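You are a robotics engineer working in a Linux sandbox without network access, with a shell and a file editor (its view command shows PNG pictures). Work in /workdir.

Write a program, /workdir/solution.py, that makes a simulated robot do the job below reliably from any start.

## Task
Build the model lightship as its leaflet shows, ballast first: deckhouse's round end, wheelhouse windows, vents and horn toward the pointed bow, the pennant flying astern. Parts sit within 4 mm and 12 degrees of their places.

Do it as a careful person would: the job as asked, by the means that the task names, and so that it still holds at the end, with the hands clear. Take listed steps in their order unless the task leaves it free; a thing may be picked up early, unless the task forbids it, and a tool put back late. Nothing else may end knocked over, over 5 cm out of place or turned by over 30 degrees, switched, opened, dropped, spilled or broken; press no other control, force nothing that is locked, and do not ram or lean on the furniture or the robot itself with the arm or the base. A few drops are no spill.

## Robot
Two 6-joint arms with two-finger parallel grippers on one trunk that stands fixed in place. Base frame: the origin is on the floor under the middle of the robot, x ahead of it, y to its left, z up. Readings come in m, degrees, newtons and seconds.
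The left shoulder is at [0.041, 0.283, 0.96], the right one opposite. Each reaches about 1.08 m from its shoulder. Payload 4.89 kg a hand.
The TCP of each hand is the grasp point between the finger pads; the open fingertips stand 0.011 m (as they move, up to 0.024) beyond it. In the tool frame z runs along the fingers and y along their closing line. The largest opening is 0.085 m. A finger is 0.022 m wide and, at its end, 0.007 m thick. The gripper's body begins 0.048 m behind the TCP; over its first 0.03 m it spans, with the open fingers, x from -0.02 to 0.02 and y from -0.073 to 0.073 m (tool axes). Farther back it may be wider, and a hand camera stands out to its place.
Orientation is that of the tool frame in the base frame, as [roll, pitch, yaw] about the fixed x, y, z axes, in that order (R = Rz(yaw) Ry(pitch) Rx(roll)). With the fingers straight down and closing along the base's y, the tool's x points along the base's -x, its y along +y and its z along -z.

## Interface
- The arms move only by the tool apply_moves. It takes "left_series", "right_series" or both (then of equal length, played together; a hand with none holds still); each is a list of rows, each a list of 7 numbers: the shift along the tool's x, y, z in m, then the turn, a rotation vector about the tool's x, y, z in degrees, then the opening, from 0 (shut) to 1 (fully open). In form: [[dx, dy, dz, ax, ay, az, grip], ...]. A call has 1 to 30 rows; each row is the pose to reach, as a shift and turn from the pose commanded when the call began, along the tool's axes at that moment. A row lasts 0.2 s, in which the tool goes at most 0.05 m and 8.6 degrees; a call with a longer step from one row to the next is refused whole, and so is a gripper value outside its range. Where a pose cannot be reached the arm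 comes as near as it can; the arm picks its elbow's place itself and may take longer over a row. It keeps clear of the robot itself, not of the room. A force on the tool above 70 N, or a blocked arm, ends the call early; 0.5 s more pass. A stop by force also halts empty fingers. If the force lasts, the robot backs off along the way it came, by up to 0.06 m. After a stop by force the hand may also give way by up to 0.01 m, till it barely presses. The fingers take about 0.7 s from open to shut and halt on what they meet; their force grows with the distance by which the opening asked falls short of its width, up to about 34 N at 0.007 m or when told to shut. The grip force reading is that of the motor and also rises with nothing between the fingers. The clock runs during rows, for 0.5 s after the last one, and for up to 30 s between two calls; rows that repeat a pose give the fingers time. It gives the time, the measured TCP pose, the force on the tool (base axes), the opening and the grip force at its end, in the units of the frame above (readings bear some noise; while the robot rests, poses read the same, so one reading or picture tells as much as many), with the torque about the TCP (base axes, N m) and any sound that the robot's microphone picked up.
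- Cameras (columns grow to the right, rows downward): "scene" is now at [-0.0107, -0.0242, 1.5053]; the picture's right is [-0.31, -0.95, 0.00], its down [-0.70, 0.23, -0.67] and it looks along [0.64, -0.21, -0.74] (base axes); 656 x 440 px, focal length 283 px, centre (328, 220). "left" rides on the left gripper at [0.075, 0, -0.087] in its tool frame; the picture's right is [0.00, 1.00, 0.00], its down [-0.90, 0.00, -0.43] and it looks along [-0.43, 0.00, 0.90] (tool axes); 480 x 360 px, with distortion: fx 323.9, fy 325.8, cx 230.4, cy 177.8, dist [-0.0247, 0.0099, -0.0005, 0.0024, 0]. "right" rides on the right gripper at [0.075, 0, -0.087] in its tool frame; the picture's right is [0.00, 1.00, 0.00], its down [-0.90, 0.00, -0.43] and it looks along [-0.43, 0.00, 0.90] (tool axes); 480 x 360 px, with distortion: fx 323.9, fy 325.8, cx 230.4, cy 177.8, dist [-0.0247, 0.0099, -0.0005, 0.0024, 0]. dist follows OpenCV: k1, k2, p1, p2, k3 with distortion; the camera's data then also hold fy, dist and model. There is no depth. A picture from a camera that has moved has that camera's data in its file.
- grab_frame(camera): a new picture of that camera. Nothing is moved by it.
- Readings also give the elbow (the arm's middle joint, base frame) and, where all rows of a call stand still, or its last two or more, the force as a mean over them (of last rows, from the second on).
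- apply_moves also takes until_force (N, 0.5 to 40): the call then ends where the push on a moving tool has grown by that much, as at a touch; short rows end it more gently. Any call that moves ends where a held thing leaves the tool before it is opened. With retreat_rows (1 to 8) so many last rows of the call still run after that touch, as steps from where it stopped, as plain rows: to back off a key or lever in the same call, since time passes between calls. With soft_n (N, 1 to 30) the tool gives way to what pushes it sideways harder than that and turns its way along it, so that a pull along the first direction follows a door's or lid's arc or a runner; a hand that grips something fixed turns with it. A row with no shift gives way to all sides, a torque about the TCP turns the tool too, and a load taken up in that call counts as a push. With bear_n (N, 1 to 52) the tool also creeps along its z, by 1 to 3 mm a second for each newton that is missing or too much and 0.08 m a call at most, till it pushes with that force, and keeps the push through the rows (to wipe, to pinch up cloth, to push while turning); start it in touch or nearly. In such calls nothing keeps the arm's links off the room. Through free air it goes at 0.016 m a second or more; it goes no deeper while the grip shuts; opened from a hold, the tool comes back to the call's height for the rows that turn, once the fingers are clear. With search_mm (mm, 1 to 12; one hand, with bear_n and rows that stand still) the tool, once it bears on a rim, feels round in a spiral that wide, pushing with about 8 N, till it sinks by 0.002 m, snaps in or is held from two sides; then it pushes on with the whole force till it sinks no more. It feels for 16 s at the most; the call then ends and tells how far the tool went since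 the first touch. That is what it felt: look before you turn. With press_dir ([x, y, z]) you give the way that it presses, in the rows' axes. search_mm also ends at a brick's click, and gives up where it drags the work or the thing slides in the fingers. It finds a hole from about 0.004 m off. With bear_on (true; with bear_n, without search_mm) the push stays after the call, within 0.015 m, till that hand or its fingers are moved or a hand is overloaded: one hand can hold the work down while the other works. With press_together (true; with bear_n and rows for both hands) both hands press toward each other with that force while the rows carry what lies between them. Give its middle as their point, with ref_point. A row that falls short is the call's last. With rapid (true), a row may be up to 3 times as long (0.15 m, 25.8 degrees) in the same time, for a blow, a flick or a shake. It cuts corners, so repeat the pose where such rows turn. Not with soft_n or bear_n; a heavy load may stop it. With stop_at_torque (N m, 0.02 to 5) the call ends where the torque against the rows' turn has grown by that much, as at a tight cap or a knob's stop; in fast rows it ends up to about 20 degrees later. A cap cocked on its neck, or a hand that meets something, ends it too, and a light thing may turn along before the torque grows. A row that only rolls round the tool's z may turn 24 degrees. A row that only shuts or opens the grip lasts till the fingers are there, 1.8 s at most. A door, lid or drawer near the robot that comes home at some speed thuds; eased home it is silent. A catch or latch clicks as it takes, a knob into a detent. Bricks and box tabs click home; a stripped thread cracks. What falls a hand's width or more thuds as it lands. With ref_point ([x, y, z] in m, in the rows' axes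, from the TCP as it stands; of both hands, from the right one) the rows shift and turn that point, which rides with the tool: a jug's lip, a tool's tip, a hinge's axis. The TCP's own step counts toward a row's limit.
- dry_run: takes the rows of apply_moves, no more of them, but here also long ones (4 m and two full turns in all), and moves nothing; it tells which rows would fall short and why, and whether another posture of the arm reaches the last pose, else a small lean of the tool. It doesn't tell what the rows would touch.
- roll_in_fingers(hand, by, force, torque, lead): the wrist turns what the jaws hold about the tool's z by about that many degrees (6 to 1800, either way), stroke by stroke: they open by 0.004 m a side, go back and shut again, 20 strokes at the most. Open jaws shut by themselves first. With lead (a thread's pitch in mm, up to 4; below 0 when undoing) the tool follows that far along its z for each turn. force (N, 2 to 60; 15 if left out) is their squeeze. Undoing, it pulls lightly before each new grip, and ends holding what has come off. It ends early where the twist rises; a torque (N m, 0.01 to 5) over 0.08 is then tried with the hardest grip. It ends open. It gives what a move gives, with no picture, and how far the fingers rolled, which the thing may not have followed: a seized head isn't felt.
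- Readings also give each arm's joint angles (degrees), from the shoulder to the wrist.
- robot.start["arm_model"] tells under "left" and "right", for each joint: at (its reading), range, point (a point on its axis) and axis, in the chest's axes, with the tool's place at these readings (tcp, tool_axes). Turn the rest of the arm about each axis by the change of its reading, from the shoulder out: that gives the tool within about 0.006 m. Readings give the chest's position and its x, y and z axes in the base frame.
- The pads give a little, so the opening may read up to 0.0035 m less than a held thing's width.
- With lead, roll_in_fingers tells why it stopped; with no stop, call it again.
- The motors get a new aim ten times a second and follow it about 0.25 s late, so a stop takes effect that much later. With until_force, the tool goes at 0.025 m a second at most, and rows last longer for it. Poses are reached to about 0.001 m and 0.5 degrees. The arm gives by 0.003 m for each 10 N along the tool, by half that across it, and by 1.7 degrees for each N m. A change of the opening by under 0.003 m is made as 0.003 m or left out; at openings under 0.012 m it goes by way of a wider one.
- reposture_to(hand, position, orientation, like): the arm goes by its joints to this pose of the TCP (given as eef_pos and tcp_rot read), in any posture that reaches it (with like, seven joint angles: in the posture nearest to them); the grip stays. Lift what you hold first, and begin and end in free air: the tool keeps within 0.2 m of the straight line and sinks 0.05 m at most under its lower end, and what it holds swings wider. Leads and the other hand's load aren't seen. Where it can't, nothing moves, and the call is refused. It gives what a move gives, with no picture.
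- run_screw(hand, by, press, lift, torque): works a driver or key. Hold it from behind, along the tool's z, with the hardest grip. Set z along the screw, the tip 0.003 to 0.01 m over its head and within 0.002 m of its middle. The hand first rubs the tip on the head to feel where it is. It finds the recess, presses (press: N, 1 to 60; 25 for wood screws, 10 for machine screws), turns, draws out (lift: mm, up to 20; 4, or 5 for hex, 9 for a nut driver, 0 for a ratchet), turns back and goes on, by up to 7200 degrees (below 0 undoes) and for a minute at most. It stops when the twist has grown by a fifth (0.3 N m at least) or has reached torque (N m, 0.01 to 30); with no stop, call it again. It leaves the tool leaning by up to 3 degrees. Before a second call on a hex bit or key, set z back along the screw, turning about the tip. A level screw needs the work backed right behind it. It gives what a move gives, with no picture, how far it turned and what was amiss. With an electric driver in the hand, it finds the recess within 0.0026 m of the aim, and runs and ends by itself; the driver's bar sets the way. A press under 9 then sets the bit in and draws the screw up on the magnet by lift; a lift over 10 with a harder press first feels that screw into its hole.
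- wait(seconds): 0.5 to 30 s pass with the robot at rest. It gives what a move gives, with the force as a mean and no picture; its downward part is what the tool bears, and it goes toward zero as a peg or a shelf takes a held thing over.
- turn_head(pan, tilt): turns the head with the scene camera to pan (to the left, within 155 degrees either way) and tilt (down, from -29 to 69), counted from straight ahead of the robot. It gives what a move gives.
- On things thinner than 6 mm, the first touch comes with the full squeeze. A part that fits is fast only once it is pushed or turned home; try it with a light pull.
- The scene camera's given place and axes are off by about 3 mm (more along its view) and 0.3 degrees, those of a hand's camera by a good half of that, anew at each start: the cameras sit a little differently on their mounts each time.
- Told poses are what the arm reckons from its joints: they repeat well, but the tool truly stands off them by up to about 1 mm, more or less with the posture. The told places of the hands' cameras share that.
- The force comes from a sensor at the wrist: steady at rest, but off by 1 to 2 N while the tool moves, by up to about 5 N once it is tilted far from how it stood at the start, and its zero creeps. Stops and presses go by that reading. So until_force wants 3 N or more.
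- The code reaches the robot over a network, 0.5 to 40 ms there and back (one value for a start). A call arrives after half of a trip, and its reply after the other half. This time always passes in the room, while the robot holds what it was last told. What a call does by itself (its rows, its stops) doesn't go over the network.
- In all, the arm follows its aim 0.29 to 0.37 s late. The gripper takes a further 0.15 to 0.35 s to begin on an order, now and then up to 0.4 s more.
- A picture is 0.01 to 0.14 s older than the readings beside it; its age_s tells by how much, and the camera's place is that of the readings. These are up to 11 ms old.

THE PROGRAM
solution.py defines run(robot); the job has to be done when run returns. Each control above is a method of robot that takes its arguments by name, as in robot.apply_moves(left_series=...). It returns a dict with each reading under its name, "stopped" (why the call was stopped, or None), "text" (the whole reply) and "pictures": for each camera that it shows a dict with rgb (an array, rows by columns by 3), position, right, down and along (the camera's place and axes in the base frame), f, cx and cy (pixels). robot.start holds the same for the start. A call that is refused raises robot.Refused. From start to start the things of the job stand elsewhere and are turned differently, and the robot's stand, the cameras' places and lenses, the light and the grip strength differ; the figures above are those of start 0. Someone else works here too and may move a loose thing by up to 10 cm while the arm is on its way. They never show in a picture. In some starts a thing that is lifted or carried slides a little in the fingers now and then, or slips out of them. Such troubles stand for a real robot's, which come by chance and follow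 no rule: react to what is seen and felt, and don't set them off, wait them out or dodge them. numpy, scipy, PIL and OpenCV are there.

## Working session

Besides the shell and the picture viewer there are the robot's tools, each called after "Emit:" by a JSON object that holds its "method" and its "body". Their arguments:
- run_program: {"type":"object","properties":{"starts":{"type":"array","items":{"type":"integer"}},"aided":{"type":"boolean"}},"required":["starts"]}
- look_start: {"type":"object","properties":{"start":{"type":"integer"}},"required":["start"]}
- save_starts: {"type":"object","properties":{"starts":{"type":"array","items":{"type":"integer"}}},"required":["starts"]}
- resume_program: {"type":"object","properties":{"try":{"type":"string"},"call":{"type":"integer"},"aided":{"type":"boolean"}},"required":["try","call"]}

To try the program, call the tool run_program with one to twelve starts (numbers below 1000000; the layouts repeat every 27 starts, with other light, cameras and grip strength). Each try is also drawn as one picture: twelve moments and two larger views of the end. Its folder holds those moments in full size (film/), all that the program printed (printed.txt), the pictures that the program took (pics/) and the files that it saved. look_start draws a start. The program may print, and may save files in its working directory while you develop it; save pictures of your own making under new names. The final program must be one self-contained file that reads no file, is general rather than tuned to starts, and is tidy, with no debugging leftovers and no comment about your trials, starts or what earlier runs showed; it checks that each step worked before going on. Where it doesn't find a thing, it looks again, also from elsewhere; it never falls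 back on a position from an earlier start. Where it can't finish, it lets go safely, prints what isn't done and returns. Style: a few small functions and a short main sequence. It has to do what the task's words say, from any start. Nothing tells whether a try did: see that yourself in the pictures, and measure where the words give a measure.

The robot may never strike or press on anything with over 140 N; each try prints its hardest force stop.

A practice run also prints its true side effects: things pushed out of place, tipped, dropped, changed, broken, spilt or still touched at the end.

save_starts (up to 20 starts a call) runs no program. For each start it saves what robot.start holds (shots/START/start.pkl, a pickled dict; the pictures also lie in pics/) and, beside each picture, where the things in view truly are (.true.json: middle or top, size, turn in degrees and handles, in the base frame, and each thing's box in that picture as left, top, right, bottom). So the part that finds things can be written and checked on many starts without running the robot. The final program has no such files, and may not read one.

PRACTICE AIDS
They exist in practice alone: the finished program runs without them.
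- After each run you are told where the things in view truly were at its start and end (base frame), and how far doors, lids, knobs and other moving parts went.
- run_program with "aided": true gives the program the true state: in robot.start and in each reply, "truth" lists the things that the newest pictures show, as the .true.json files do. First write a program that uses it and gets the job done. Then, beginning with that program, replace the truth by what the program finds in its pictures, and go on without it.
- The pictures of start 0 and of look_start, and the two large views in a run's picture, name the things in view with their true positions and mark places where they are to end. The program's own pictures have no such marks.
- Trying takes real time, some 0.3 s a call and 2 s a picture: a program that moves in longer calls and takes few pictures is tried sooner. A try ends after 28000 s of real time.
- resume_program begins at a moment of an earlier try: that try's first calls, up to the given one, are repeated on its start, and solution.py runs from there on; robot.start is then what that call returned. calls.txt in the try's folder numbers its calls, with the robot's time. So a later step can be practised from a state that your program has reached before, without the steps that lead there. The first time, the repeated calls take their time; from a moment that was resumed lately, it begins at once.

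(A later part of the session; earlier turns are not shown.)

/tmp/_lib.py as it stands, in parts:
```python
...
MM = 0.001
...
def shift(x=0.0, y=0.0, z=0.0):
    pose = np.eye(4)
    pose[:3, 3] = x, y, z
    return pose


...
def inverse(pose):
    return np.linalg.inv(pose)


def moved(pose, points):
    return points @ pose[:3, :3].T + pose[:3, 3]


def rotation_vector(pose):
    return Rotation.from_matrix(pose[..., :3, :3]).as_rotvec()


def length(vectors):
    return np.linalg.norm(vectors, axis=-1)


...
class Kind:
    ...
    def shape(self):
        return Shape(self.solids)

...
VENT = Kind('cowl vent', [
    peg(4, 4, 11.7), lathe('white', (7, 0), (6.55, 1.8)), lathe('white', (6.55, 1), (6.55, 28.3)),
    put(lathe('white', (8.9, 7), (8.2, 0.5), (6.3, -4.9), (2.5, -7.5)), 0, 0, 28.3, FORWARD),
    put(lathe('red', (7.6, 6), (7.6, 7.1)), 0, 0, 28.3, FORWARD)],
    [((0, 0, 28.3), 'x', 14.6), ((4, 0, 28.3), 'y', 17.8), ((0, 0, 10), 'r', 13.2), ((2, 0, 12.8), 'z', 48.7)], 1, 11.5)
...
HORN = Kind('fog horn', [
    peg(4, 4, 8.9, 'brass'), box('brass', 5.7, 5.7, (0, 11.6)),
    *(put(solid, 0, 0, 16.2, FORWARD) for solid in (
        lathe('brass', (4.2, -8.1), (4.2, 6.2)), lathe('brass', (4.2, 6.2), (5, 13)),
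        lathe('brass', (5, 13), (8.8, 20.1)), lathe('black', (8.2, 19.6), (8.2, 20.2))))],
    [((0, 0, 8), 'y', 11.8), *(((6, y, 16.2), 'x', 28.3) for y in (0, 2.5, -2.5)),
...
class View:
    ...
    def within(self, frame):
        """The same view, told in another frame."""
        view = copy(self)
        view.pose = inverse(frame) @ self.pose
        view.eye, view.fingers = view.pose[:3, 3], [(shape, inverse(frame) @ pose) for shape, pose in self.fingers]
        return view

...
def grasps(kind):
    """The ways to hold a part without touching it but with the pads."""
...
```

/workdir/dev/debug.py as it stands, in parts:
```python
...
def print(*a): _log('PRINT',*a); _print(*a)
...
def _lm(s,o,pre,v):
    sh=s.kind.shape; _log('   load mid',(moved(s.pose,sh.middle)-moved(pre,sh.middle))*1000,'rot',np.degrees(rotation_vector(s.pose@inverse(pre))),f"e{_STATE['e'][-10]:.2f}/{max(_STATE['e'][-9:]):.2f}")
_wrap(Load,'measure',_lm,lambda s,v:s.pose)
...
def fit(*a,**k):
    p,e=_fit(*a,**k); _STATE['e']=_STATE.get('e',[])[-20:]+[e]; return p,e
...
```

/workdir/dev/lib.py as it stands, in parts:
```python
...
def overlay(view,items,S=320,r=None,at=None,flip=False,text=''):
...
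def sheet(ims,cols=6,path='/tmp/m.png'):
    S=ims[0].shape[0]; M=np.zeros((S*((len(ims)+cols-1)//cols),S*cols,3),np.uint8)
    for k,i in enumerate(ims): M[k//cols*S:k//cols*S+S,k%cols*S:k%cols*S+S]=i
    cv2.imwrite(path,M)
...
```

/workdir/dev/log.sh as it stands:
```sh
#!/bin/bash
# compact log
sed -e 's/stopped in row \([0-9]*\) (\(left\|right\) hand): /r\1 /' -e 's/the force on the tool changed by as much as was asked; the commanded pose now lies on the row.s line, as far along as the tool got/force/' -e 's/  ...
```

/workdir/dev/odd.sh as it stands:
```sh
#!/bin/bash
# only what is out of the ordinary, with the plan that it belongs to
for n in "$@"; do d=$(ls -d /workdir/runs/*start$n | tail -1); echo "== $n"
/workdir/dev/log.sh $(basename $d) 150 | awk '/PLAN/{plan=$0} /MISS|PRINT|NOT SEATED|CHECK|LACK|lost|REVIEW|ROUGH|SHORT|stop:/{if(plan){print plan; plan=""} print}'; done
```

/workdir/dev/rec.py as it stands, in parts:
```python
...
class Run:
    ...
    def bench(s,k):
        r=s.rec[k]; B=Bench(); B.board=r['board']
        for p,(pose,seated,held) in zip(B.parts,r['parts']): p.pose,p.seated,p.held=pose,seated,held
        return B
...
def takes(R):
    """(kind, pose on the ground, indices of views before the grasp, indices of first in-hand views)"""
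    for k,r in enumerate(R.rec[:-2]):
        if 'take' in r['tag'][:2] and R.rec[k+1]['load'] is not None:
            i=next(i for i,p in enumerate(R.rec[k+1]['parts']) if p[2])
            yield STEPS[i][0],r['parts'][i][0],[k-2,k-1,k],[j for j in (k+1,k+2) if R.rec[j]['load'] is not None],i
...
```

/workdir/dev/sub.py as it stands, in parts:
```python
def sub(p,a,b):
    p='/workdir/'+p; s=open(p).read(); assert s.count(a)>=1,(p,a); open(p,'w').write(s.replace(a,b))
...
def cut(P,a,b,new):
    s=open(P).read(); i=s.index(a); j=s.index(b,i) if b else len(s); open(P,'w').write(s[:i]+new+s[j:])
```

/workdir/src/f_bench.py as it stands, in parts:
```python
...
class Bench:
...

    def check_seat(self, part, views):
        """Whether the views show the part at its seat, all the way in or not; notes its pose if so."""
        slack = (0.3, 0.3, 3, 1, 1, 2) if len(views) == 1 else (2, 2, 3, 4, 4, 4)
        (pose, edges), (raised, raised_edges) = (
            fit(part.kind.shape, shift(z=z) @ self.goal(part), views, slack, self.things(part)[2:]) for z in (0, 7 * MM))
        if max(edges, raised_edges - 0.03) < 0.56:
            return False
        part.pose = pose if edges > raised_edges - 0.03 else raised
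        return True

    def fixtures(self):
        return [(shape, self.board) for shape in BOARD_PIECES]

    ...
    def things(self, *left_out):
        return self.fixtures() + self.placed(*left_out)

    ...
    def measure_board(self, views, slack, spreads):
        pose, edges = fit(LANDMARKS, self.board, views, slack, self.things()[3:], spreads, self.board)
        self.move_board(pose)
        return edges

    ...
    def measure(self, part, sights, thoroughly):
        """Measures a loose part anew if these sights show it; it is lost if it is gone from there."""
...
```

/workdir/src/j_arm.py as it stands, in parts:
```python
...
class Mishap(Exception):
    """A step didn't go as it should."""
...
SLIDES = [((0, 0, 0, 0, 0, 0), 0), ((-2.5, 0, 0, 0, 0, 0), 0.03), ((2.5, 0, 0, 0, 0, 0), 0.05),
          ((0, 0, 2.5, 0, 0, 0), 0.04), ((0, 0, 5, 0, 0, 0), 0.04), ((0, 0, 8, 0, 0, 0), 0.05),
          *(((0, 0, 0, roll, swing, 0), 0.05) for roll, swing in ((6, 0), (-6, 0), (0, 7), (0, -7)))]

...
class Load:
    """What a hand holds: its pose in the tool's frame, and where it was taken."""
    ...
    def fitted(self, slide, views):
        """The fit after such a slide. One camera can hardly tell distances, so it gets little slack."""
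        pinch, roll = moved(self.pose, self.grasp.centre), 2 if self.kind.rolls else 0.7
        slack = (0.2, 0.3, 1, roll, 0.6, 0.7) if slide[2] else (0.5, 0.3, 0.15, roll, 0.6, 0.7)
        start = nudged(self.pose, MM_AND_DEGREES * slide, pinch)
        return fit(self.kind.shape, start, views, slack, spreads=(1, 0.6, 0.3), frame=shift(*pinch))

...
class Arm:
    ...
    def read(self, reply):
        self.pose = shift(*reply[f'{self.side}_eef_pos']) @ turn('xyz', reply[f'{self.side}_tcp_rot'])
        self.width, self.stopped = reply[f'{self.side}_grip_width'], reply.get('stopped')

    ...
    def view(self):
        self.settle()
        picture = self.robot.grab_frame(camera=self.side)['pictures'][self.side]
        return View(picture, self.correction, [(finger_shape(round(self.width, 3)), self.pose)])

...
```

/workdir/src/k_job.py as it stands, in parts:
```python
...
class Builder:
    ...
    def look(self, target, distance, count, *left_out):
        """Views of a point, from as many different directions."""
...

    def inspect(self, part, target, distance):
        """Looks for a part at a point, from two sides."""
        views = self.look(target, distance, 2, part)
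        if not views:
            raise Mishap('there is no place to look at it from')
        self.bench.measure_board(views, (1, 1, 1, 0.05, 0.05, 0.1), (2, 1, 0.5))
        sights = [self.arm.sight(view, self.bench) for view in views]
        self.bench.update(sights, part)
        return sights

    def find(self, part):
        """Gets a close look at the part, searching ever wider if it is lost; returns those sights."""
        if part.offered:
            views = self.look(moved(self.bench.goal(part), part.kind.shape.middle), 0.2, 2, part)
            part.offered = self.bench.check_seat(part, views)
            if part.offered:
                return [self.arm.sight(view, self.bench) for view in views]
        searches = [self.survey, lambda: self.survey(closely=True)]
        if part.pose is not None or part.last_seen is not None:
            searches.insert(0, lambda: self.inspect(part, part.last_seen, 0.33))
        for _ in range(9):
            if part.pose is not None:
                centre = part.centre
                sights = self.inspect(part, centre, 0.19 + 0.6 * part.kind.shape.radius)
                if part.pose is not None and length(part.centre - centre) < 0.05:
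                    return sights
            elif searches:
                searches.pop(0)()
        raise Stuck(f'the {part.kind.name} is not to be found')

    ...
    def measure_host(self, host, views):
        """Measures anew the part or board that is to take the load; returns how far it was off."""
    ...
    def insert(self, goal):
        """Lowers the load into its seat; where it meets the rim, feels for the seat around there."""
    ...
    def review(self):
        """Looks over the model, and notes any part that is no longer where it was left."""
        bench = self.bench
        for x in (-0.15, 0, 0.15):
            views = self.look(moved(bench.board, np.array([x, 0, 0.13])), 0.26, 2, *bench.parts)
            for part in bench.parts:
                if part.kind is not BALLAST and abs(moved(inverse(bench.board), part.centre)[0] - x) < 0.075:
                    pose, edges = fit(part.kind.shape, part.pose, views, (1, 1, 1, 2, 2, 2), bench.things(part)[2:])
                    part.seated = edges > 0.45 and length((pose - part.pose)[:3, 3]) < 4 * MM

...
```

View /tmp/m.png

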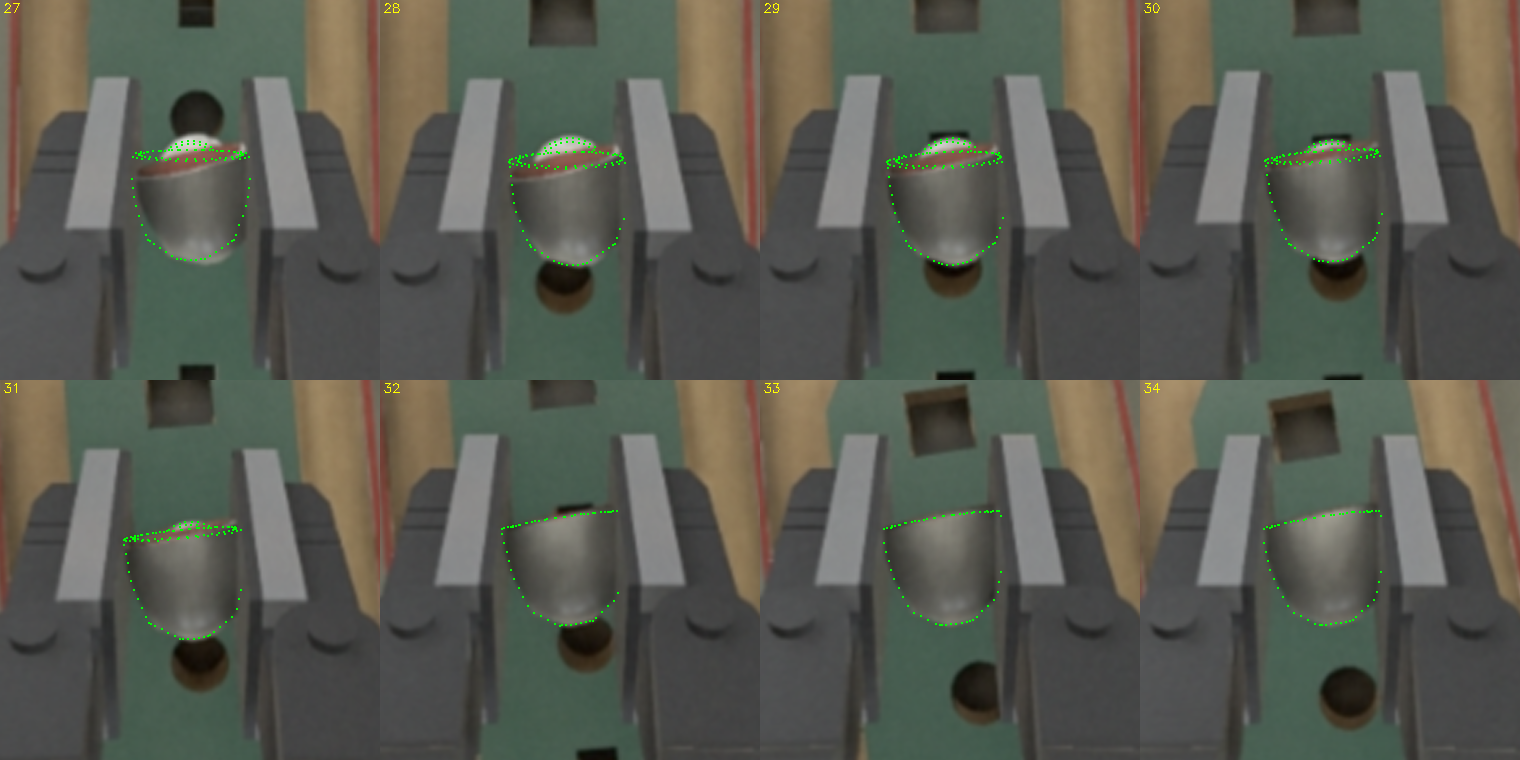

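```bash
cd /workdir && export OMP_NUM_THREADS=1; python3 - <<'E'
exec(open('/workdir/dev/sub.py').read())
sub('src/j_arm.py',"""          *(((0, 0, 0, roll, swing, 0), 0.05) for roll, swing in ((6, 0), (-6, 0), (0, 7), (0, -7)))]""",
"""          *(((0, 0, 0, *(way * degrees)), 0.05) for degrees in np.diag([6, 7, 9]) for way in (1, -1))]""")
cut('/workdir/src/f_bench.py','    def check_seat','    def fixtures','''    def check_seat(self, part, views):
        """Whether the views show the part at its seat, all the way in or not; notes its pose if so."""
        goal, others = self.goal(part), self.things(part)[2:]
        slack = (0.3, 0.3, 3, 1, 1, 2) if len(views) == 1 else (2, 2, 3, 4, 4, 4)
        home, proud = (fit(part.kind.shape, shift(z=z) @ goal, views, slack, others) for z in (0, 7 * MM))
        pose, edges = proud if proud[1] > home[1] + 0.03 else home
        there = edges > 0.56 and pose[2, 3] > goal[2, 3] - 5 * MM
        if there:
            part.pose = pose
        return there

''')
P='/workdir/src/k_job.py'
cut(P,'    def inspect','        sights = [self.arm.sight','''    def study(self, target, distance, *left_out):
        """Two views of a point, in which the board is measured anew."""
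        views = self.look(target, distance, 2, *left_out)
        if not views:
            raise Mishap('there is no place to look at it from')
        self.bench.measure_board(views, (1, 1, 1, 0.05, 0.05, 0.1), (2, 1, 0.5))
        return views

    def inspect(self, part, target, distance):
        """Looks for a part around a point."""
        views = self.study(target, distance, part)
''')
sub('src/k_job.py',"""            views = self.look(moved(self.bench.goal(part), part.kind.shape.middle), 0.2, 2, part)
""","""            views = self.study(moved(self.bench.goal(part), part.kind.shape.middle), 0.2, part)
            self.measure_host(part.host, views)
""")
sub('src/k_job.py',"self.look(moved(bench.board, np.array([x, 0, 0.13])), 0.26, 2, *bench.parts)","self.study(moved(bench.board, np.array([x, 0, 0.13])), 0.26, *bench.parts)")
sub('dev/debug.py',"e{_STATE['e'][-10]:.2f}/{max(_STATE['e'][-9:]):.2f}","e{_STATE['e'][-len(SLIDES)]:.2f}/{max(_STATE['e'][1-len(SLIDES):]):.2f}")
E
cat > dev/loadtest.py <<'E'
"""re-measures every first in-hand pair with the present code; prints those that differ from the run's"""
import sys; sys.path.insert(0,'/workdir/dev')
from rec import *
n=0
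for name in sys.argv[1:]:
    R=Run(name)
    for kind,_,_,ks,i in takes(R):
        if not ks or 'aim' not in R.rec[ks[0]]['tag']: continue
        ks=[k for k in ks if 'aim' in R.rec[k]['tag']]; r=R.rec[ks[0]]; nom=r['load']
        g=min(grasps(kind),key=lambda g:np.abs(g.pose@nom-np.eye(4))[:3,:3].sum()*.1+length((g.pose@nom)[:3,3])+abs(g.width-r['width']))
        vs=[R.view(k).within(R.rec[k]['tool']) for k in ks+ks[-1:]]; out=[]; full=list(SLIDES)
        for m in (10,12):
            SLIDES[:]=full[:m]; L=Load(R.bench(ks[0]).parts[i],nom,g,None)
            try: L.measure(vs)
            except Mishap: pass
            out.append(L.pose)
        SLIDES[:]=full; n+=1
        if not np.allclose(*out): print(name,ks,kind.name,[np.degrees(rotation_vector(p@inverse(nom))).round(1) for p in out],L.fitted((0,)*6,vs)[1],flush=True)
print(n)
E
python3 dev/loadtest.py 022_start208 022_start204 022_start205 022_start209 & python3 dev/loadtest.py 022_start207 022_start210 020_start199 020_start200; wait; ./build.sh debug
```

```text
022_start208 [27, 28] cowl vent [array([ 0.4,  2.5, -1.1]), array([  4.8,   3.7, -10.5])] 0.8200262267729226
63
62
built
```

Emit:
{"method": "run_program", "body": {"starts": [212,213,214,193,211,215]}}

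```text
start 212: the program ran to its end; ended at 813 s after 462 calls; force stops 0; side effects: none; picture: runs/023_start212/film.png
truly, at the start (base frame, m): ballast block middle [0.626, 0.146, 0.762], turned -49.0 degrees; deckhouse middle [0.732, -0.493, 0.761], turned 89.0 degrees; blue pennant middle [0.654, 0.219, 0.783], turned -93.0 degrees; skylight middle [0.918, 0.16, 0.762], turned 167.0 degrees; mast middle [0.697, 0.258, 0.814], turned -96.0 degrees; lifeboat middle [0.682, -0.08, 0.762], turned -117.0 degrees; cowl vent middle [0.61, 0.095, 0.77], turned -19.0 degrees; ship funnel middle [0.857, -0.405, 0.782], turned -177.0 degrees; cowl vent middle [0.817, -0.442, 0.771], turned -87.0 degrees; wheelhouse middle [0.562, -0.278, 0.763], turned 66.0 degrees; mast middle [0.621, -0.488, 0.815], turned -96.0 degrees; fog horn middle [0.676, -0.5, 0.756], turned 45.0 degrees; windlass middle [0.561, -0.414, 0.764], turned -133.0 degrees; masthead lantern middle [0.719, 0.166, 0.764], turned -72.0 degrees; masthead lantern middle [0.846, 0.203, 0.764], turned 170.0 degrees; blue child t-shirt middle [0.816, 0.426, 0.762], its own corners (two of the hem, then the upper outer ends) [[0.764, 0.408, 0.743], [0.821, 0.432, 0.742], [0.842, 0.361, 0.741], [0.784, 0.545, 0.741]], the middle of its top edge [0.865, 0.457, 0.742], 22% lying open
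truly, at the end (base frame, m): deckhouse middle [0.779, -0.123, 0.841], turned -96.0 degrees; blue pennant middle [0.799, 0.077, 0.851], turned -96.0 degrees; skylight middle [0.793, 0.024, 0.83], turned 84.0 degrees; mast middle [0.789, -0.015, 0.874], turned -117.0 degrees; lifeboat middle [0.785, -0.064, 0.86], turned -96.0 degrees; cowl vent middle [0.782, -0.101, 0.868], turned -96.0 degrees; ship funnel middle [0.779, -0.127, 0.88], turned -162.0 degrees; cowl vent middle [0.777, -0.152, 0.868], turned -96.0 degrees; wheelhouse middle [0.773, -0.184, 0.868], turned -96.0 degrees; mast middle [0.768, -0.23, 0.874], turned -74.0 degrees; fog horn middle [0.772, -0.19, 0.9], turned -96.0 degrees; windlass middle [0.763, -0.277, 0.833], turned -96.0 degrees; masthead lantern middle [0.768, -0.23, 0.947], turned -62.0 degrees; masthead lantern middle [0.789, -0.016, 0.947], turned 136.0 degrees
The lightship is built.

start 213: the program ran to its end; ended at 973 s after 546 calls; force stops 0; side effects: none; picture: runs/023_start213/film.png
truly, at the start (base frame, m): ballast block middle [0.799, 0.234, 0.762], turned -55.0 degrees; deckhouse middle [0.944, -0.382, 0.761], turned 76.0 degrees; blue pennant middle [0.608, 0.199, 0.783], turned 15.0 degrees; skylight middle [0.631, 0.264, 0.762], turned 116.0 degrees; mast middle [0.66, 0.333, 0.814], turned -85.0 degrees; lifeboat middle [0.615, 0.035, 0.762], turned -149.0 degrees; cowl vent middle [0.639, 0.115, 0.77], turned 33.0 degrees; ship funnel middle [0.722, -0.463, 0.776], turned 62.0 degrees; wheelhouse middle [0.637, -0.155, 0.77], turned 160.0 degrees; mast middle [0.725, -0.415, 0.815], turned -85.0 degrees; fog horn middle [0.742, -0.374, 0.764], turned -106.0 degrees; windlass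 middle [0.655, -0.335, 0.764], turned -142.0 degrees; masthead lantern middle [0.88, 0.31, 0.764], turned 82.0 degrees; masthead lantern middle [0.873, 0.192, 0.764], turned 103.0 degrees
truly, at the end (base frame, m): deckhouse middle [0.812, -0.025, 0.841], turned -85.0 degrees; blue pennant middle [0.795, 0.173, 0.851], turned -85.0 degrees; skylight middle [0.799, 0.122, 0.83], turned 95.0 degrees; mast middle [0.802, 0.082, 0.874], turned -99.0 degrees; lifeboat middle [0.808, 0.034, 0.86], turned -85.0 degrees; cowl vent middle [0.811, -0.003, 0.868], turned -86.0 degrees; ship funnel middle [0.813, -0.028, 0.88], turned 140.0 degrees; cowl vent middle [0.815, -0.054, 0.868], turned -87.0 degrees; wheelhouse middle [0.817, -0.087, 0.868], turned -87.0 degrees; mast middle [0.821, -0.133, 0.874], turned -71.0 degrees; fog horn middle [0.817, -0.092, 0.9], turned -87.0 degrees; windlass middle [0.825, -0.18, 0.833], turned -85.0 degrees; masthead lantern middle [0.802, 0.082, 0.947], turned 65.0 degrees; masthead lantern middle [0.821, -0.133, 0.947], turned 163.0 degrees
truly, parts that move: gift box right lid wing turns from 90 (shut) to 0 (open) degrees: 0 at the start, 0 to 0 on the way, 0 at the end; gift box right front ear turns from 90 (shut) to 0 (open) degrees: -0 at the start, -0 to -0 on the way, -0 at the end; gift box right side turns from 90 (shut) to 0 (open) degrees: 0 at the start, 0 to 0 on the way, 0 at the end; gift box right back ear turns from 90 (shut) to 0 (open) degrees: 0 at the start, 0 to 0 on the way, 0 at the end
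fog horn: there is no way to grasp it
fog horn: there is no way to grasp it
fog horn: the right arm stopped short: stopped in row 13 (right hand): the held thing left the tool; the commanded pose is now the measured one
The lightship is built.

start 214: the program ran to its end; ended at 2329 s after 1106 calls; force stops 0; side effects: none; picture: runs/023_start214/film.png
truly, at the start (base frame, m): ballast block middle [0.635, 0.174, 0.762], turned 149.0 degrees; deckhouse middle [0.768, -0.55, 0.761], turned -77.0 degrees; blue pennant middle [0.745, 0.163, 0.783], turned -42.0 degrees; skylight middle [0.645, 0.067, 0.762], turned -151.0 degrees; mast middle [0.709, 0.21, 0.814], turned -97.0 degrees; lifeboat middle [0.682, -0.161, 0.762], turned 5.0 degrees; cowl vent middle [0.611, -0.164, 0.77], turned 125.0 degrees; ship funnel middle [0.554, -0.427, 0.782], turned 23.0 degrees; cowl vent middle [0.558, -0.161, 0.747], turned 11.0 degrees; wheelhouse middle [0.677, -0.405, 0.77], turned -8.0 degrees; mast middle [0.621, -0.534, 0.815], turned -97.0 degrees; fog horn middle [0.857, -0.491, 0.756], turned 121.0 degrees; windlass middle [0.681, -0.46, 0.765], turned -31.0 degrees; masthead lantern middle [0.946, 0.14, 0.764], turned -34.0 degrees; masthead lantern middle [0.89, 0.144, 0.764], turned 59.0 degrees; lightship hull middle [0.785, -0.171, 0.791], turned -97.0 degrees
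truly, at the end (base frame, m): deckhouse middle [0.785, -0.172, 0.841], turned -97.0 degrees; blue pennant middle [0.746, 0.163, 0.783], turned -42.0 degrees; skylight middle [0.645, 0.067, 0.762], turned -151.0 degrees; mast middle [0.71, 0.21, 0.814], turned -97.0 degrees; lifeboat middle [0.682, -0.161, 0.762], turned 5.0 degrees; cowl vent middle [0.611, -0.164, 0.77], turned 125.0 degrees; ship funnel middle [0.554, -0.427, 0.782], turned 23.0 degrees; cowl vent middle [0.769, 0.063, 0.753], turned -47.0 degrees; wheelhouse middle [0.678, -0.405, 0.77], turned -8.0 degrees; mast middle [0.621, -0.534, 0.815], turned -97.0 degrees; fog horn middle [0.857, -0.491, 0.756], turned 121.0 degrees; windlass middle [0.681, -0.46, 0.765], turned -31.0 degrees; masthead lantern middle [0.946, 0.14, 0.764], turned -34.0 degrees; masthead lantern middle [0.89, 0.144, 0.764], turned 59.0 degrees
truly, parts that move: gift box right side turns from 90 (shut) to 0 (open) degrees: 0 at the start, 0 to 0 on the way, 0 at the end; gift box right front ear turns from 90 (shut) to 0 (open) degrees: -0 at the start, -0 to -0 on the way, -0 at the end
cowl vent: the fingers shut to 0 mm, not on it
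cowl vent: it is still not in its place
cowl vent: it is still not in its place
cowl vent: it is still not in its place
cowl vent: it is still not in its place
cowl vent: it is still not in its place
cowl vent: it is still not in its place
cowl vent: it is still not in its place
cowl vent: it is still not in its place
cowl vent: it is still not in its place
Giving up: too many mishaps with the cowl vent.
Not in place: cowl vent, cowl vent, lifeboat, funnel, wheelhouse, fog horn, pennant, windlass, skylight, mast, mast, lantern, lantern.

start 193: the program ran to its end; ended at 906 s after 518 calls; force stops 0; side effects: none; picture: runs/023_start193/film.png
truly, at the start (base frame, m): ballast block middle [0.581, 0.323, 0.762], turned -25.0 degrees; deckhouse middle [0.847, -0.344, 0.761], turned -85.0 degrees; blue pennant middle [0.586, 0.121, 0.777], turned 116.0 degrees; skylight middle [0.619, 0.224, 0.762], turned -179.0 degrees; mast middle [0.652, 0.341, 0.814], turned -85.0 degrees; lifeboat middle [0.624, 0.022, 0.762], turned 112.0 degrees; cowl vent middle [0.705, -0.001, 0.77], turned -180.0 degrees; ship funnel middle [0.786, -0.414, 0.782], turned 13.0 degrees; cowl vent middle [0.663, -0.38, 0.753], turned -84.0 degrees; wheelhouse middle [0.945, -0.355, 0.77], turned 46.0 degrees; mast middle [0.712, -0.407, 0.815], turned -85.0 degrees; fog horn middle [0.652, -0.269, 0.756], turned 5.0 degrees; windlass middle [0.601, -0.12, 0.758], turned 80.0 degrees; masthead lantern middle [0.88, 0.321, 0.764], turned 30.0 degrees; masthead lantern middle [0.694, 0.27, 0.764], turned 108.0 degrees; lightship hull middle [0.801, -0.019, 0.791], turned -85.0 degrees
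truly, at the end (base frame, m): deckhouse middle [0.802, -0.018, 0.841], turned -85.0 degrees; blue pennant middle [0.786, 0.181, 0.851], turned -85.0 degrees; skylight middle [0.79, 0.129, 0.83], turned -85.0 degrees; mast middle [0.793, 0.089, 0.874], turned -101.0 degrees; lifeboat middle [0.797, 0.041, 0.86], turned 96.0 degrees; cowl vent middle [0.8, 0.004, 0.868], turned -86.0 degrees; ship funnel middle [0.802, -0.022, 0.88], turned 85.0 degrees; cowl vent middle [0.804, -0.046, 0.868], turned -86.0 degrees; wheelhouse middle [0.807, -0.079, 0.868], turned -85.0 degrees; mast middle [0.81, -0.126, 0.874], turned -64.0 degrees; fog horn middle [0.807, -0.085, 0.9], turned -85.0 degrees; windlass middle [0.813, -0.173, 0.833], turned 95.0 degrees; masthead lantern middle [0.792, 0.089, 0.947], turned 15.0 degrees; masthead lantern middle [0.81, -0.126, 0.947], turned 92.0 degrees
The lightship is built.

start 211: the program ran to its end; ended at 879 s after 489 calls; force stops 0; side effects: none; picture: runs/023_start211/film.png
truly, at the start (base frame, m): ballast block middle [0.554, 0.205, 0.76], turned -69.0 degrees; deckhouse middle [0.761, -0.482, 0.761], turned -29.0 degrees; blue pennant middle [0.91, 0.268, 0.783], turned -156.0 degrees; skylight middle [0.855, 0.232, 0.762], turned 78.0 degrees; mast middle [0.651, 0.307, 0.814], turned -93.0 degrees; lifeboat middle [0.578, 0.024, 0.762], turned -9.0 degrees; cowl vent middle [0.62, -0.082, 0.77], turned 113.0 degrees; ship funnel middle [0.551, -0.291, 0.757], turned 83.0 degrees; cowl vent middle [0.662, -0.205, 0.77], turned 94.0 degrees; wheelhouse middle [0.61, -0.496, 0.764], turned 135.0 degrees; mast middle [0.613, -0.442, 0.815], turned -93.0 degrees; fog horn middle [0.542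, -0.196, 0.75], turned -15.0 degrees; windlass middle [0.562, -0.373, 0.764], turned -30.0 degrees; masthead lantern middle [0.701, 0.235, 0.764], turned 92.0 degrees; masthead lantern middle [0.811, 0.26, 0.764], turned 156.0 degrees; lightship hull middle [0.752, -0.069, 0.791], turned -93.0 degrees
truly, at the end (base frame, m): deckhouse middle [0.752, -0.068, 0.841], turned -93.0 degrees; blue pennant middle [0.762, 0.131, 0.851], turned -93.0 degrees; skylight middle [0.759, 0.079, 0.83], turned -93.0 degrees; mast middle [0.757, 0.039, 0.874], turned -109.0 degrees; lifeboat middle [0.755, -0.01, 0.86], turned 88.0 degrees; cowl vent middle [0.753, -0.046, 0.868], turned -93.0 degrees; ship funnel middle [0.752, -0.072, 0.88], turned 102.0 degrees; cowl vent middle [0.751, -0.097, 0.868], turned -92.0 degrees; wheelhouse middle [0.749, -0.13, 0.868], turned -95.0 degrees; mast middle [0.746, -0.177, 0.874], turned -61.0 degrees; fog horn middle [0.748, -0.136, 0.9], turned -95.0 degrees; windlass middle [0.743, -0.223, 0.833], turned -93.0 degrees; masthead lantern middle [0.746, -0.177, 0.947], turned 146.0 degrees; masthead lantern middle [0.757, 0.039, 0.947], turned 149.0 degrees
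The lightship is built.

start 215: the program ran to its end; ended at 803 s after 474 calls; force stops 0; side effects: none; picture: runs/023_start215/film.png
truly, at the start (base frame, m): ballast block middle [0.762, 0.132, 0.762], turned 124.0 degrees; deckhouse middle [0.792, -0.576, 0.761], turned -99.0 degrees; blue pennant middle [0.641, 0.183, 0.783], turned -147.0 degrees; skylight middle [0.582, -0.174, 0.756], turned -113.0 degrees; mast middle [0.695, 0.217, 0.814], turned -93.0 degrees; lifeboat middle [0.684, 0.007, 0.77], turned -93.0 degrees; cowl vent middle [0.709, -0.159, 0.77], turned 169.0 degrees; ship funnel middle [0.738, -0.434, 0.782], turned -50.0 degrees; cowl vent middle [0.586, -0.327, 0.77], turned -15.0 degrees; wheelhouse middle [0.891, -0.488, 0.77], turned 71.0 degrees; mast middle [0.654, -0.532, 0.815], turned -93.0 degrees; fog horn middle [0.558, -0.468, 0.754], turned -161.0 degrees; windlass middle [0.626, -0.386, 0.764], turned -110.0 degrees; masthead lantern middle [0.644, 0.069, 0.764], turned 76.0 degrees; masthead lantern middle [0.574, -0.042, 0.752], turned -77.0 degrees
truly, at the end (base frame, m): deckhouse middle [0.795, -0.159, 0.841], turned -93.0 degrees; blue pennant middle [0.806, 0.04, 0.851], turned -94.0 degrees; skylight middle [0.803, -0.012, 0.83], turned -94.0 degrees; mast middle [0.8, -0.052, 0.874], turned 0.0 degrees; lifeboat middle [0.799, -0.101, 0.86], turned -93.0 degrees; cowl vent middle [0.797, -0.137, 0.868], turned -93.0 degrees; ship funnel middle [0.796, -0.164, 0.88], turned 13.0 degrees; cowl vent middle [0.794, -0.188, 0.868], turned -93.0 degrees; wheelhouse middle [0.792, -0.222, 0.868], turned -93.0 degrees; mast middle [0.789, -0.268, 0.874], turned -68.0 degrees; fog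 horn middle [0.791, -0.227, 0.9], turned -93.0 degrees; windlass middle [0.786, -0.314, 0.833], turned -93.0 degrees; masthead lantern middle [0.8, -0.051, 0.947], turned 55.0 degrees; masthead lantern middle [0.789, -0.267, 0.947], turned -102.0 degrees
The lightship is built.
```

```bash
cd /workdir; dev/log.sh 023_start214 170 | grep -E "PLAN|PRINT|taken" | sed -n '5,36p'; echo; dev/log.sh 023_start213 170 | grep -E "horn|PRINT|MISS" | head -40; dev/odd.sh 212 193 211 215 | grep -v "is built\|PLAN lantern\|stop: r. force" | cut -c1-140
```

```text
[97 172 340 v25] PLAN cowl vent L cost 4.2 (grasp 3.6 w13) lean 1,1 tilt 90 from [16.8 -226.3 1.1] STOP at [-117.4 -173.7 11.3] tilt 90 8s
[106 200 378 v26] taken w13.9
[118 221 428 v28] PLAN cowl vent R cost 8.7 (grasp 8.0 w49) lean 1,1 tilt 91 from [-129.4 -175.7 7.1] STOP at [-231.5 -32.4 11.5] tilt 91 6s
[126 246 472 v29] PRINT cowl vent: the fingers shut to 0 mm, not on it
[142 268 525 v33] PLAN cowl vent R cost 11.0 (grasp 9.6 w49) lean 1,1 tilt 91 from [-74.7 -147.4 7.2] STOP at [-231.5 -32.4 11.5] tilt 91 4s
[149 284 549 v34] taken w48.0
[162 307 599 v36] PLAN cowl vent L cost 8.5 (grasp 6.6 w49) lean 1,1 tilt 89 from [-228.4 -45.6 7.7] STOP at [-140. -167.1 10.9] tilt 89 4s
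[172 334 639 v37] taken w48.0
[184 355 691 v39] PLAN cowl vent R cost 10.9 (grasp 7.2 w13) lean 30,30 tilt 90 from [-129.1 -176.3 7. ] STOP at [-231.6 -32.4 11.4] tilt 90 6s
[194 383 731 v40] taken w12.0
[206 404 784 v42] PLAN cowl vent R cost 10.7 (grasp 9.6 w49) lean 2,2 tilt 90 from [-230.6 -44.9 7.5] STOP at [-231.1 -32.3 11.2] tilt 90 4s
[214 425 822 v43] taken w47.5
[226 446 867 v45] PLAN cowl vent L cost 10.4 (grasp 7.2 w13) lean 29,29 tilt 89 from [-229.8 -45.5 7.4] STOP at [-231.5 -32.4 10.9] tilt 89 4s
[236 472 914 v46] taken w12.0
[241 482 940 v46] PRINT cowl vent: it is still not in its place
[250 494 960 v48] PLAN cowl vent R cost 12.3 (grasp 10.5 w49) lean 0,0 tilt 90 from [-229.6 -45.9 6.3] STOP at [-220. -52.8 11.2] tilt 90 5s
[259 520 999 v49] taken w47.5
[273 547 1060 v51] PLAN cowl vent L cost 11.1 (grasp 9.6 w49) lean 7,7 tilt 91 from [-230.5 -44.6 7.5] STOP at [-121.2 -184.2 12.5] tilt 91 4s
[283 573 1102 v52] taken w47.5
[295 593 1157 v54] PLAN cowl vent R cost 9.6 (grasp 5.6 w13) lean 32,32 tilt 92 from [-130.3 -174.6 7.2] STOP at [-230.1 -32.3 12.8] tilt 92 7s
[305 620 1200 v55] taken w12.0
[318 645 1259 v57] PLAN cowl vent L cost 9.0 (grasp 5.6 w13) lean 30,30 tilt 89 from [-229.7 -44.7 7.6] STOP at [-117.7 -172. 11.7] tilt 89 4s
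[328 669 1295 v58] taken w12.0
[341 693 1356 v60] PLAN cowl vent L cost 10.8 (grasp 7.2 w13) lean 30,30 tilt 90 from [-131.1 -174. 7.2] STOP at [-231.5 -32.4 11.2] tilt 90 6s
[348 712 1383 v61] taken w12.0
[354 726 1420 v61] PRINT cowl vent: it is still not in its place
[363 737 1440 v63] PLAN cowl vent L cost 11.6 (grasp 10.5 w49) lean 2,2 tilt 90 from [-229.6 -46.1 7. ] STOP at [-231.9 -32.4 11.4] tilt 90 4s
[370 754 1471 v64] taken w48.0
[382 773 1516 v66] PLAN cowl vent R cost 10.6 (grasp 9.6 w49) lean 0,0 tilt 90 from [-230.4 -46. 7. ] STOP at [-117.4 -173.4 11.1] tilt 90 4s
[391 798 1557 v67] taken w48.0
[404 822 1612 v69] PLAN cowl vent L cost 4.4 (grasp 3.6 w13) lean 1,1 tilt 90 from [-130.5 -174.2 6.8] STOP at [-131.4 -162.4 11.1] tilt 90 7s
[413 848 1647 v70] taken w13.7

[39 51 125 v11] search fog horn q0.89 c2.2 e0.67 at [339.8 -111.7 3. ] tilt 94
[236 428 910 v55] search fog horn q0.90 c2.4 e0.66 at [335.7 -106.3 11.5] tilt 88
[236 428 915 v55] PRINT fog horn: there is no way to grasp it
[246 452 958 v57] search fog horn q0.82 c2.0 e0.62 at [332.5 -109.4 10.5] tilt 90
[246 452 961 v57] PRINT fog horn: there is no way to grasp it
[256 479 1008 v59] search fog horn q0.93 c2.4 e0.69 at [341.4 -99.7 19.1] tilt 8
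[256 479 1010 v59] PLAN fog horn R cost 8.7 (grasp 3.6 w28) lean 31,30 tilt 8 from [341.4 -99.7 19.1] STOP at [-300. -120. 20.] tilt 0 2s
[264 503 1057 v60] PRINT fog horn: the right arm stopped short: r13 the held thing left the tool; the commanded pose is now the measured one
[273 514 1078 v62] search fog horn q0.97 c2.3 e0.74 at [276.4 -51.8 7.2] tilt 89
[279 523 1095 v64] search fog horn q0.96 c2.6 e0.70 at [275.9 -52.4 7.7] tilt 90
[279 523 1098 v64] PLAN fog horn R cost 3.4 (grasp 2.8 w28) lean 5,5 tilt 90 from [275.9 -52.4 7.7] STOP at [-2. -181. 11.1] tilt 90 3s
[290 550 1158 v65] MISS [-0.4 4.9 -0.2]mm [-0.4 0.4 0.1]d
[299 562 1182 v67] search fog horn q0.97 c2.7 e0.70 at [-9.1 -174.9 8.1] tilt 86
[299 562 1183 v67] PLAN fog horn R cost 9.5 (grasp 4.4 w28) lean 27,60 tilt 86 from [-9.1 -174.9 8.1] 1s
[319 596 1262 v71] seated fog horn [-0.1 0.1 0.2]mm [-0. 0. -0.9]d e0.81/0.49
[546 973 2105 v124] PRINT The lightship is built.
== 212
[461 809 1745 v107] REVIEW [] [0.73, 0.74, 0.78, 0.86, 0.75, 0.87, 0.83, 0.83, 0.82, 0.74, 0.8, 0.81, 0.83, 0.83]
== 193
[178 324 611 v42] PLAN lifeboat R cost 4.4 (grasp 1.2 w21) lean 30,30 tilt 1 from [-55.1 -172.9 15.8] 1s
[193 350 661 v45] MISS [-0. 0.1 11.2]mm [-0.1 0.3 -0.3]d
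[312 546 1102 v73] PLAN windlass R cost 1.4 (grasp 0.8 w17) lean 0,0 tilt 0 from [84.9 -207.6 13.1] 1s
[327 573 1158 v76] MISS [-0.3 0. 11.3]mm [-0.1 0.2 0.2]d
[517 901 1855 v119] REVIEW [] [0.81, 0.83, 0.76, 0.83, 0.87, 0.89, 0.82, 0.83, 0.81, 0.7, 0.79, 0.79, 0.82, 0.83]
== 211
[239 434 916 v55] PLAN fog horn R cost 7.1 (grasp 6.4 w30) lean 10,10 tilt 88 from [137.9 -202.5 4. ] STOP at [-0.5 -177. 11.3] tilt 88 8s
[249 464 974 v56] MISS [-1.3 4.6 -0.2]mm [-0.3 -0.1 0.1]d
[338 621 1319 v76] PLAN skylight L cost 2.1 (grasp 1.4 w30) lean 1,0 tilt 1 from [-306.3 87.8 16.9] 1s
[354 652 1384 v79] MISS [0.1 -0.5 11.4]mm [-0.1 0.2 -0.2]d
[488 875 1892 v111] REVIEW [] [0.81, 0.83, 0.76, 0.84, 0.89, 0.87, 0.82, 0.84, 0.82, 0.74, 0.79, 0.8, 0.82, 0.81]
== 215
[227 388 825 v55] PLAN fog horn R cost 0.5 (grasp 0.0 w12) lean 1,1 tilt 90 from [321.5 -219.7 8. ] STOP at [-12. -134.5 24.4] tilt 90 2s
[238 413 874 v56] MISS [4. 0.2 -0.4]mm [0.1 -0.3 0. ]d
[302 522 1124 v70] PLAN windlass R cost 1.4 (grasp 0.8 w17) lean 1,0 tilt 1 from [234.8 -156.1 19. ] 1s
[318 557 1220 v73] stop: r11 force [0.4, 0.8, -1.0] | 
[473 798 1787 v110] REVIEW [] [0.76, 0.8, 0.74, 0.84, 0.8, 0.83, 0.76, 0.76, 0.78, 0.75, 0.72, 0.74, 0.76, 0.8]
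```

```bash
cd /workdir && export OMP_NUM_THREADS=1; python3 - <<'E'
import sys; sys.path.insert(0,'/workdir/dev')
from rec import *
R=Run('023_start214'); ims=[]
for k,j in ((24,26),(25,26),(28,29),(36,37),(39,40)):
    B=R.bench(j); p=B.parts[2]; print(k,p.pose[2,:3])
    ims.append(overlay(R.view(k),[(VENT.shape,p.pose)],300,text=str(k)))
print([r[2,:3] for r in VENT.rests])
R=Run('023_start213')
for k,j in ((54,56),(55,56),(56,58),(57,58),(58,60),(59,60),(60,60)):
    B=R.bench(j); p=B.parts[7]; print(k,p.pose[2,:3])
    ims.append(overlay(R.view(k),[(HORN.shape,p.pose)],300,r=70,text=str(k)))
sheet(ims,5)
E
```

```text
24 [-1.    0.01 -0.  ]
25 [-1.    0.01 -0.  ]
28 [-1.    0.   -0.01]
36 [-1.    0.    0.02]
39 [-1.   -0.01 -0.01]
[array([0., 0., 1.]), array([-1.  ,  0.  ,  0.01]), array([0.33, 0.94, 0.02]), array([ 0.33, -0.94,  0.02]), array([ 1.  , -0.  ,  0.02]), array([ 0.83, -0.56,  0.02]), array([0.83, 0.56, 0.02]), array([-0.5 ,  0.86,  0.15]), array([-0.5 , -0.86,  0.15])]
54 [-0.24  0.97  0.03]
55 [-0.24  0.97  0.03]
56 [ 0.53  0.85 -0.01]
57 [ 0.53  0.85 -0.01]
58 [ 0.14 -0.    0.99]
59 [ 0.14 -0.    0.99]
60 [ 0.14 -0.    0.99]
```

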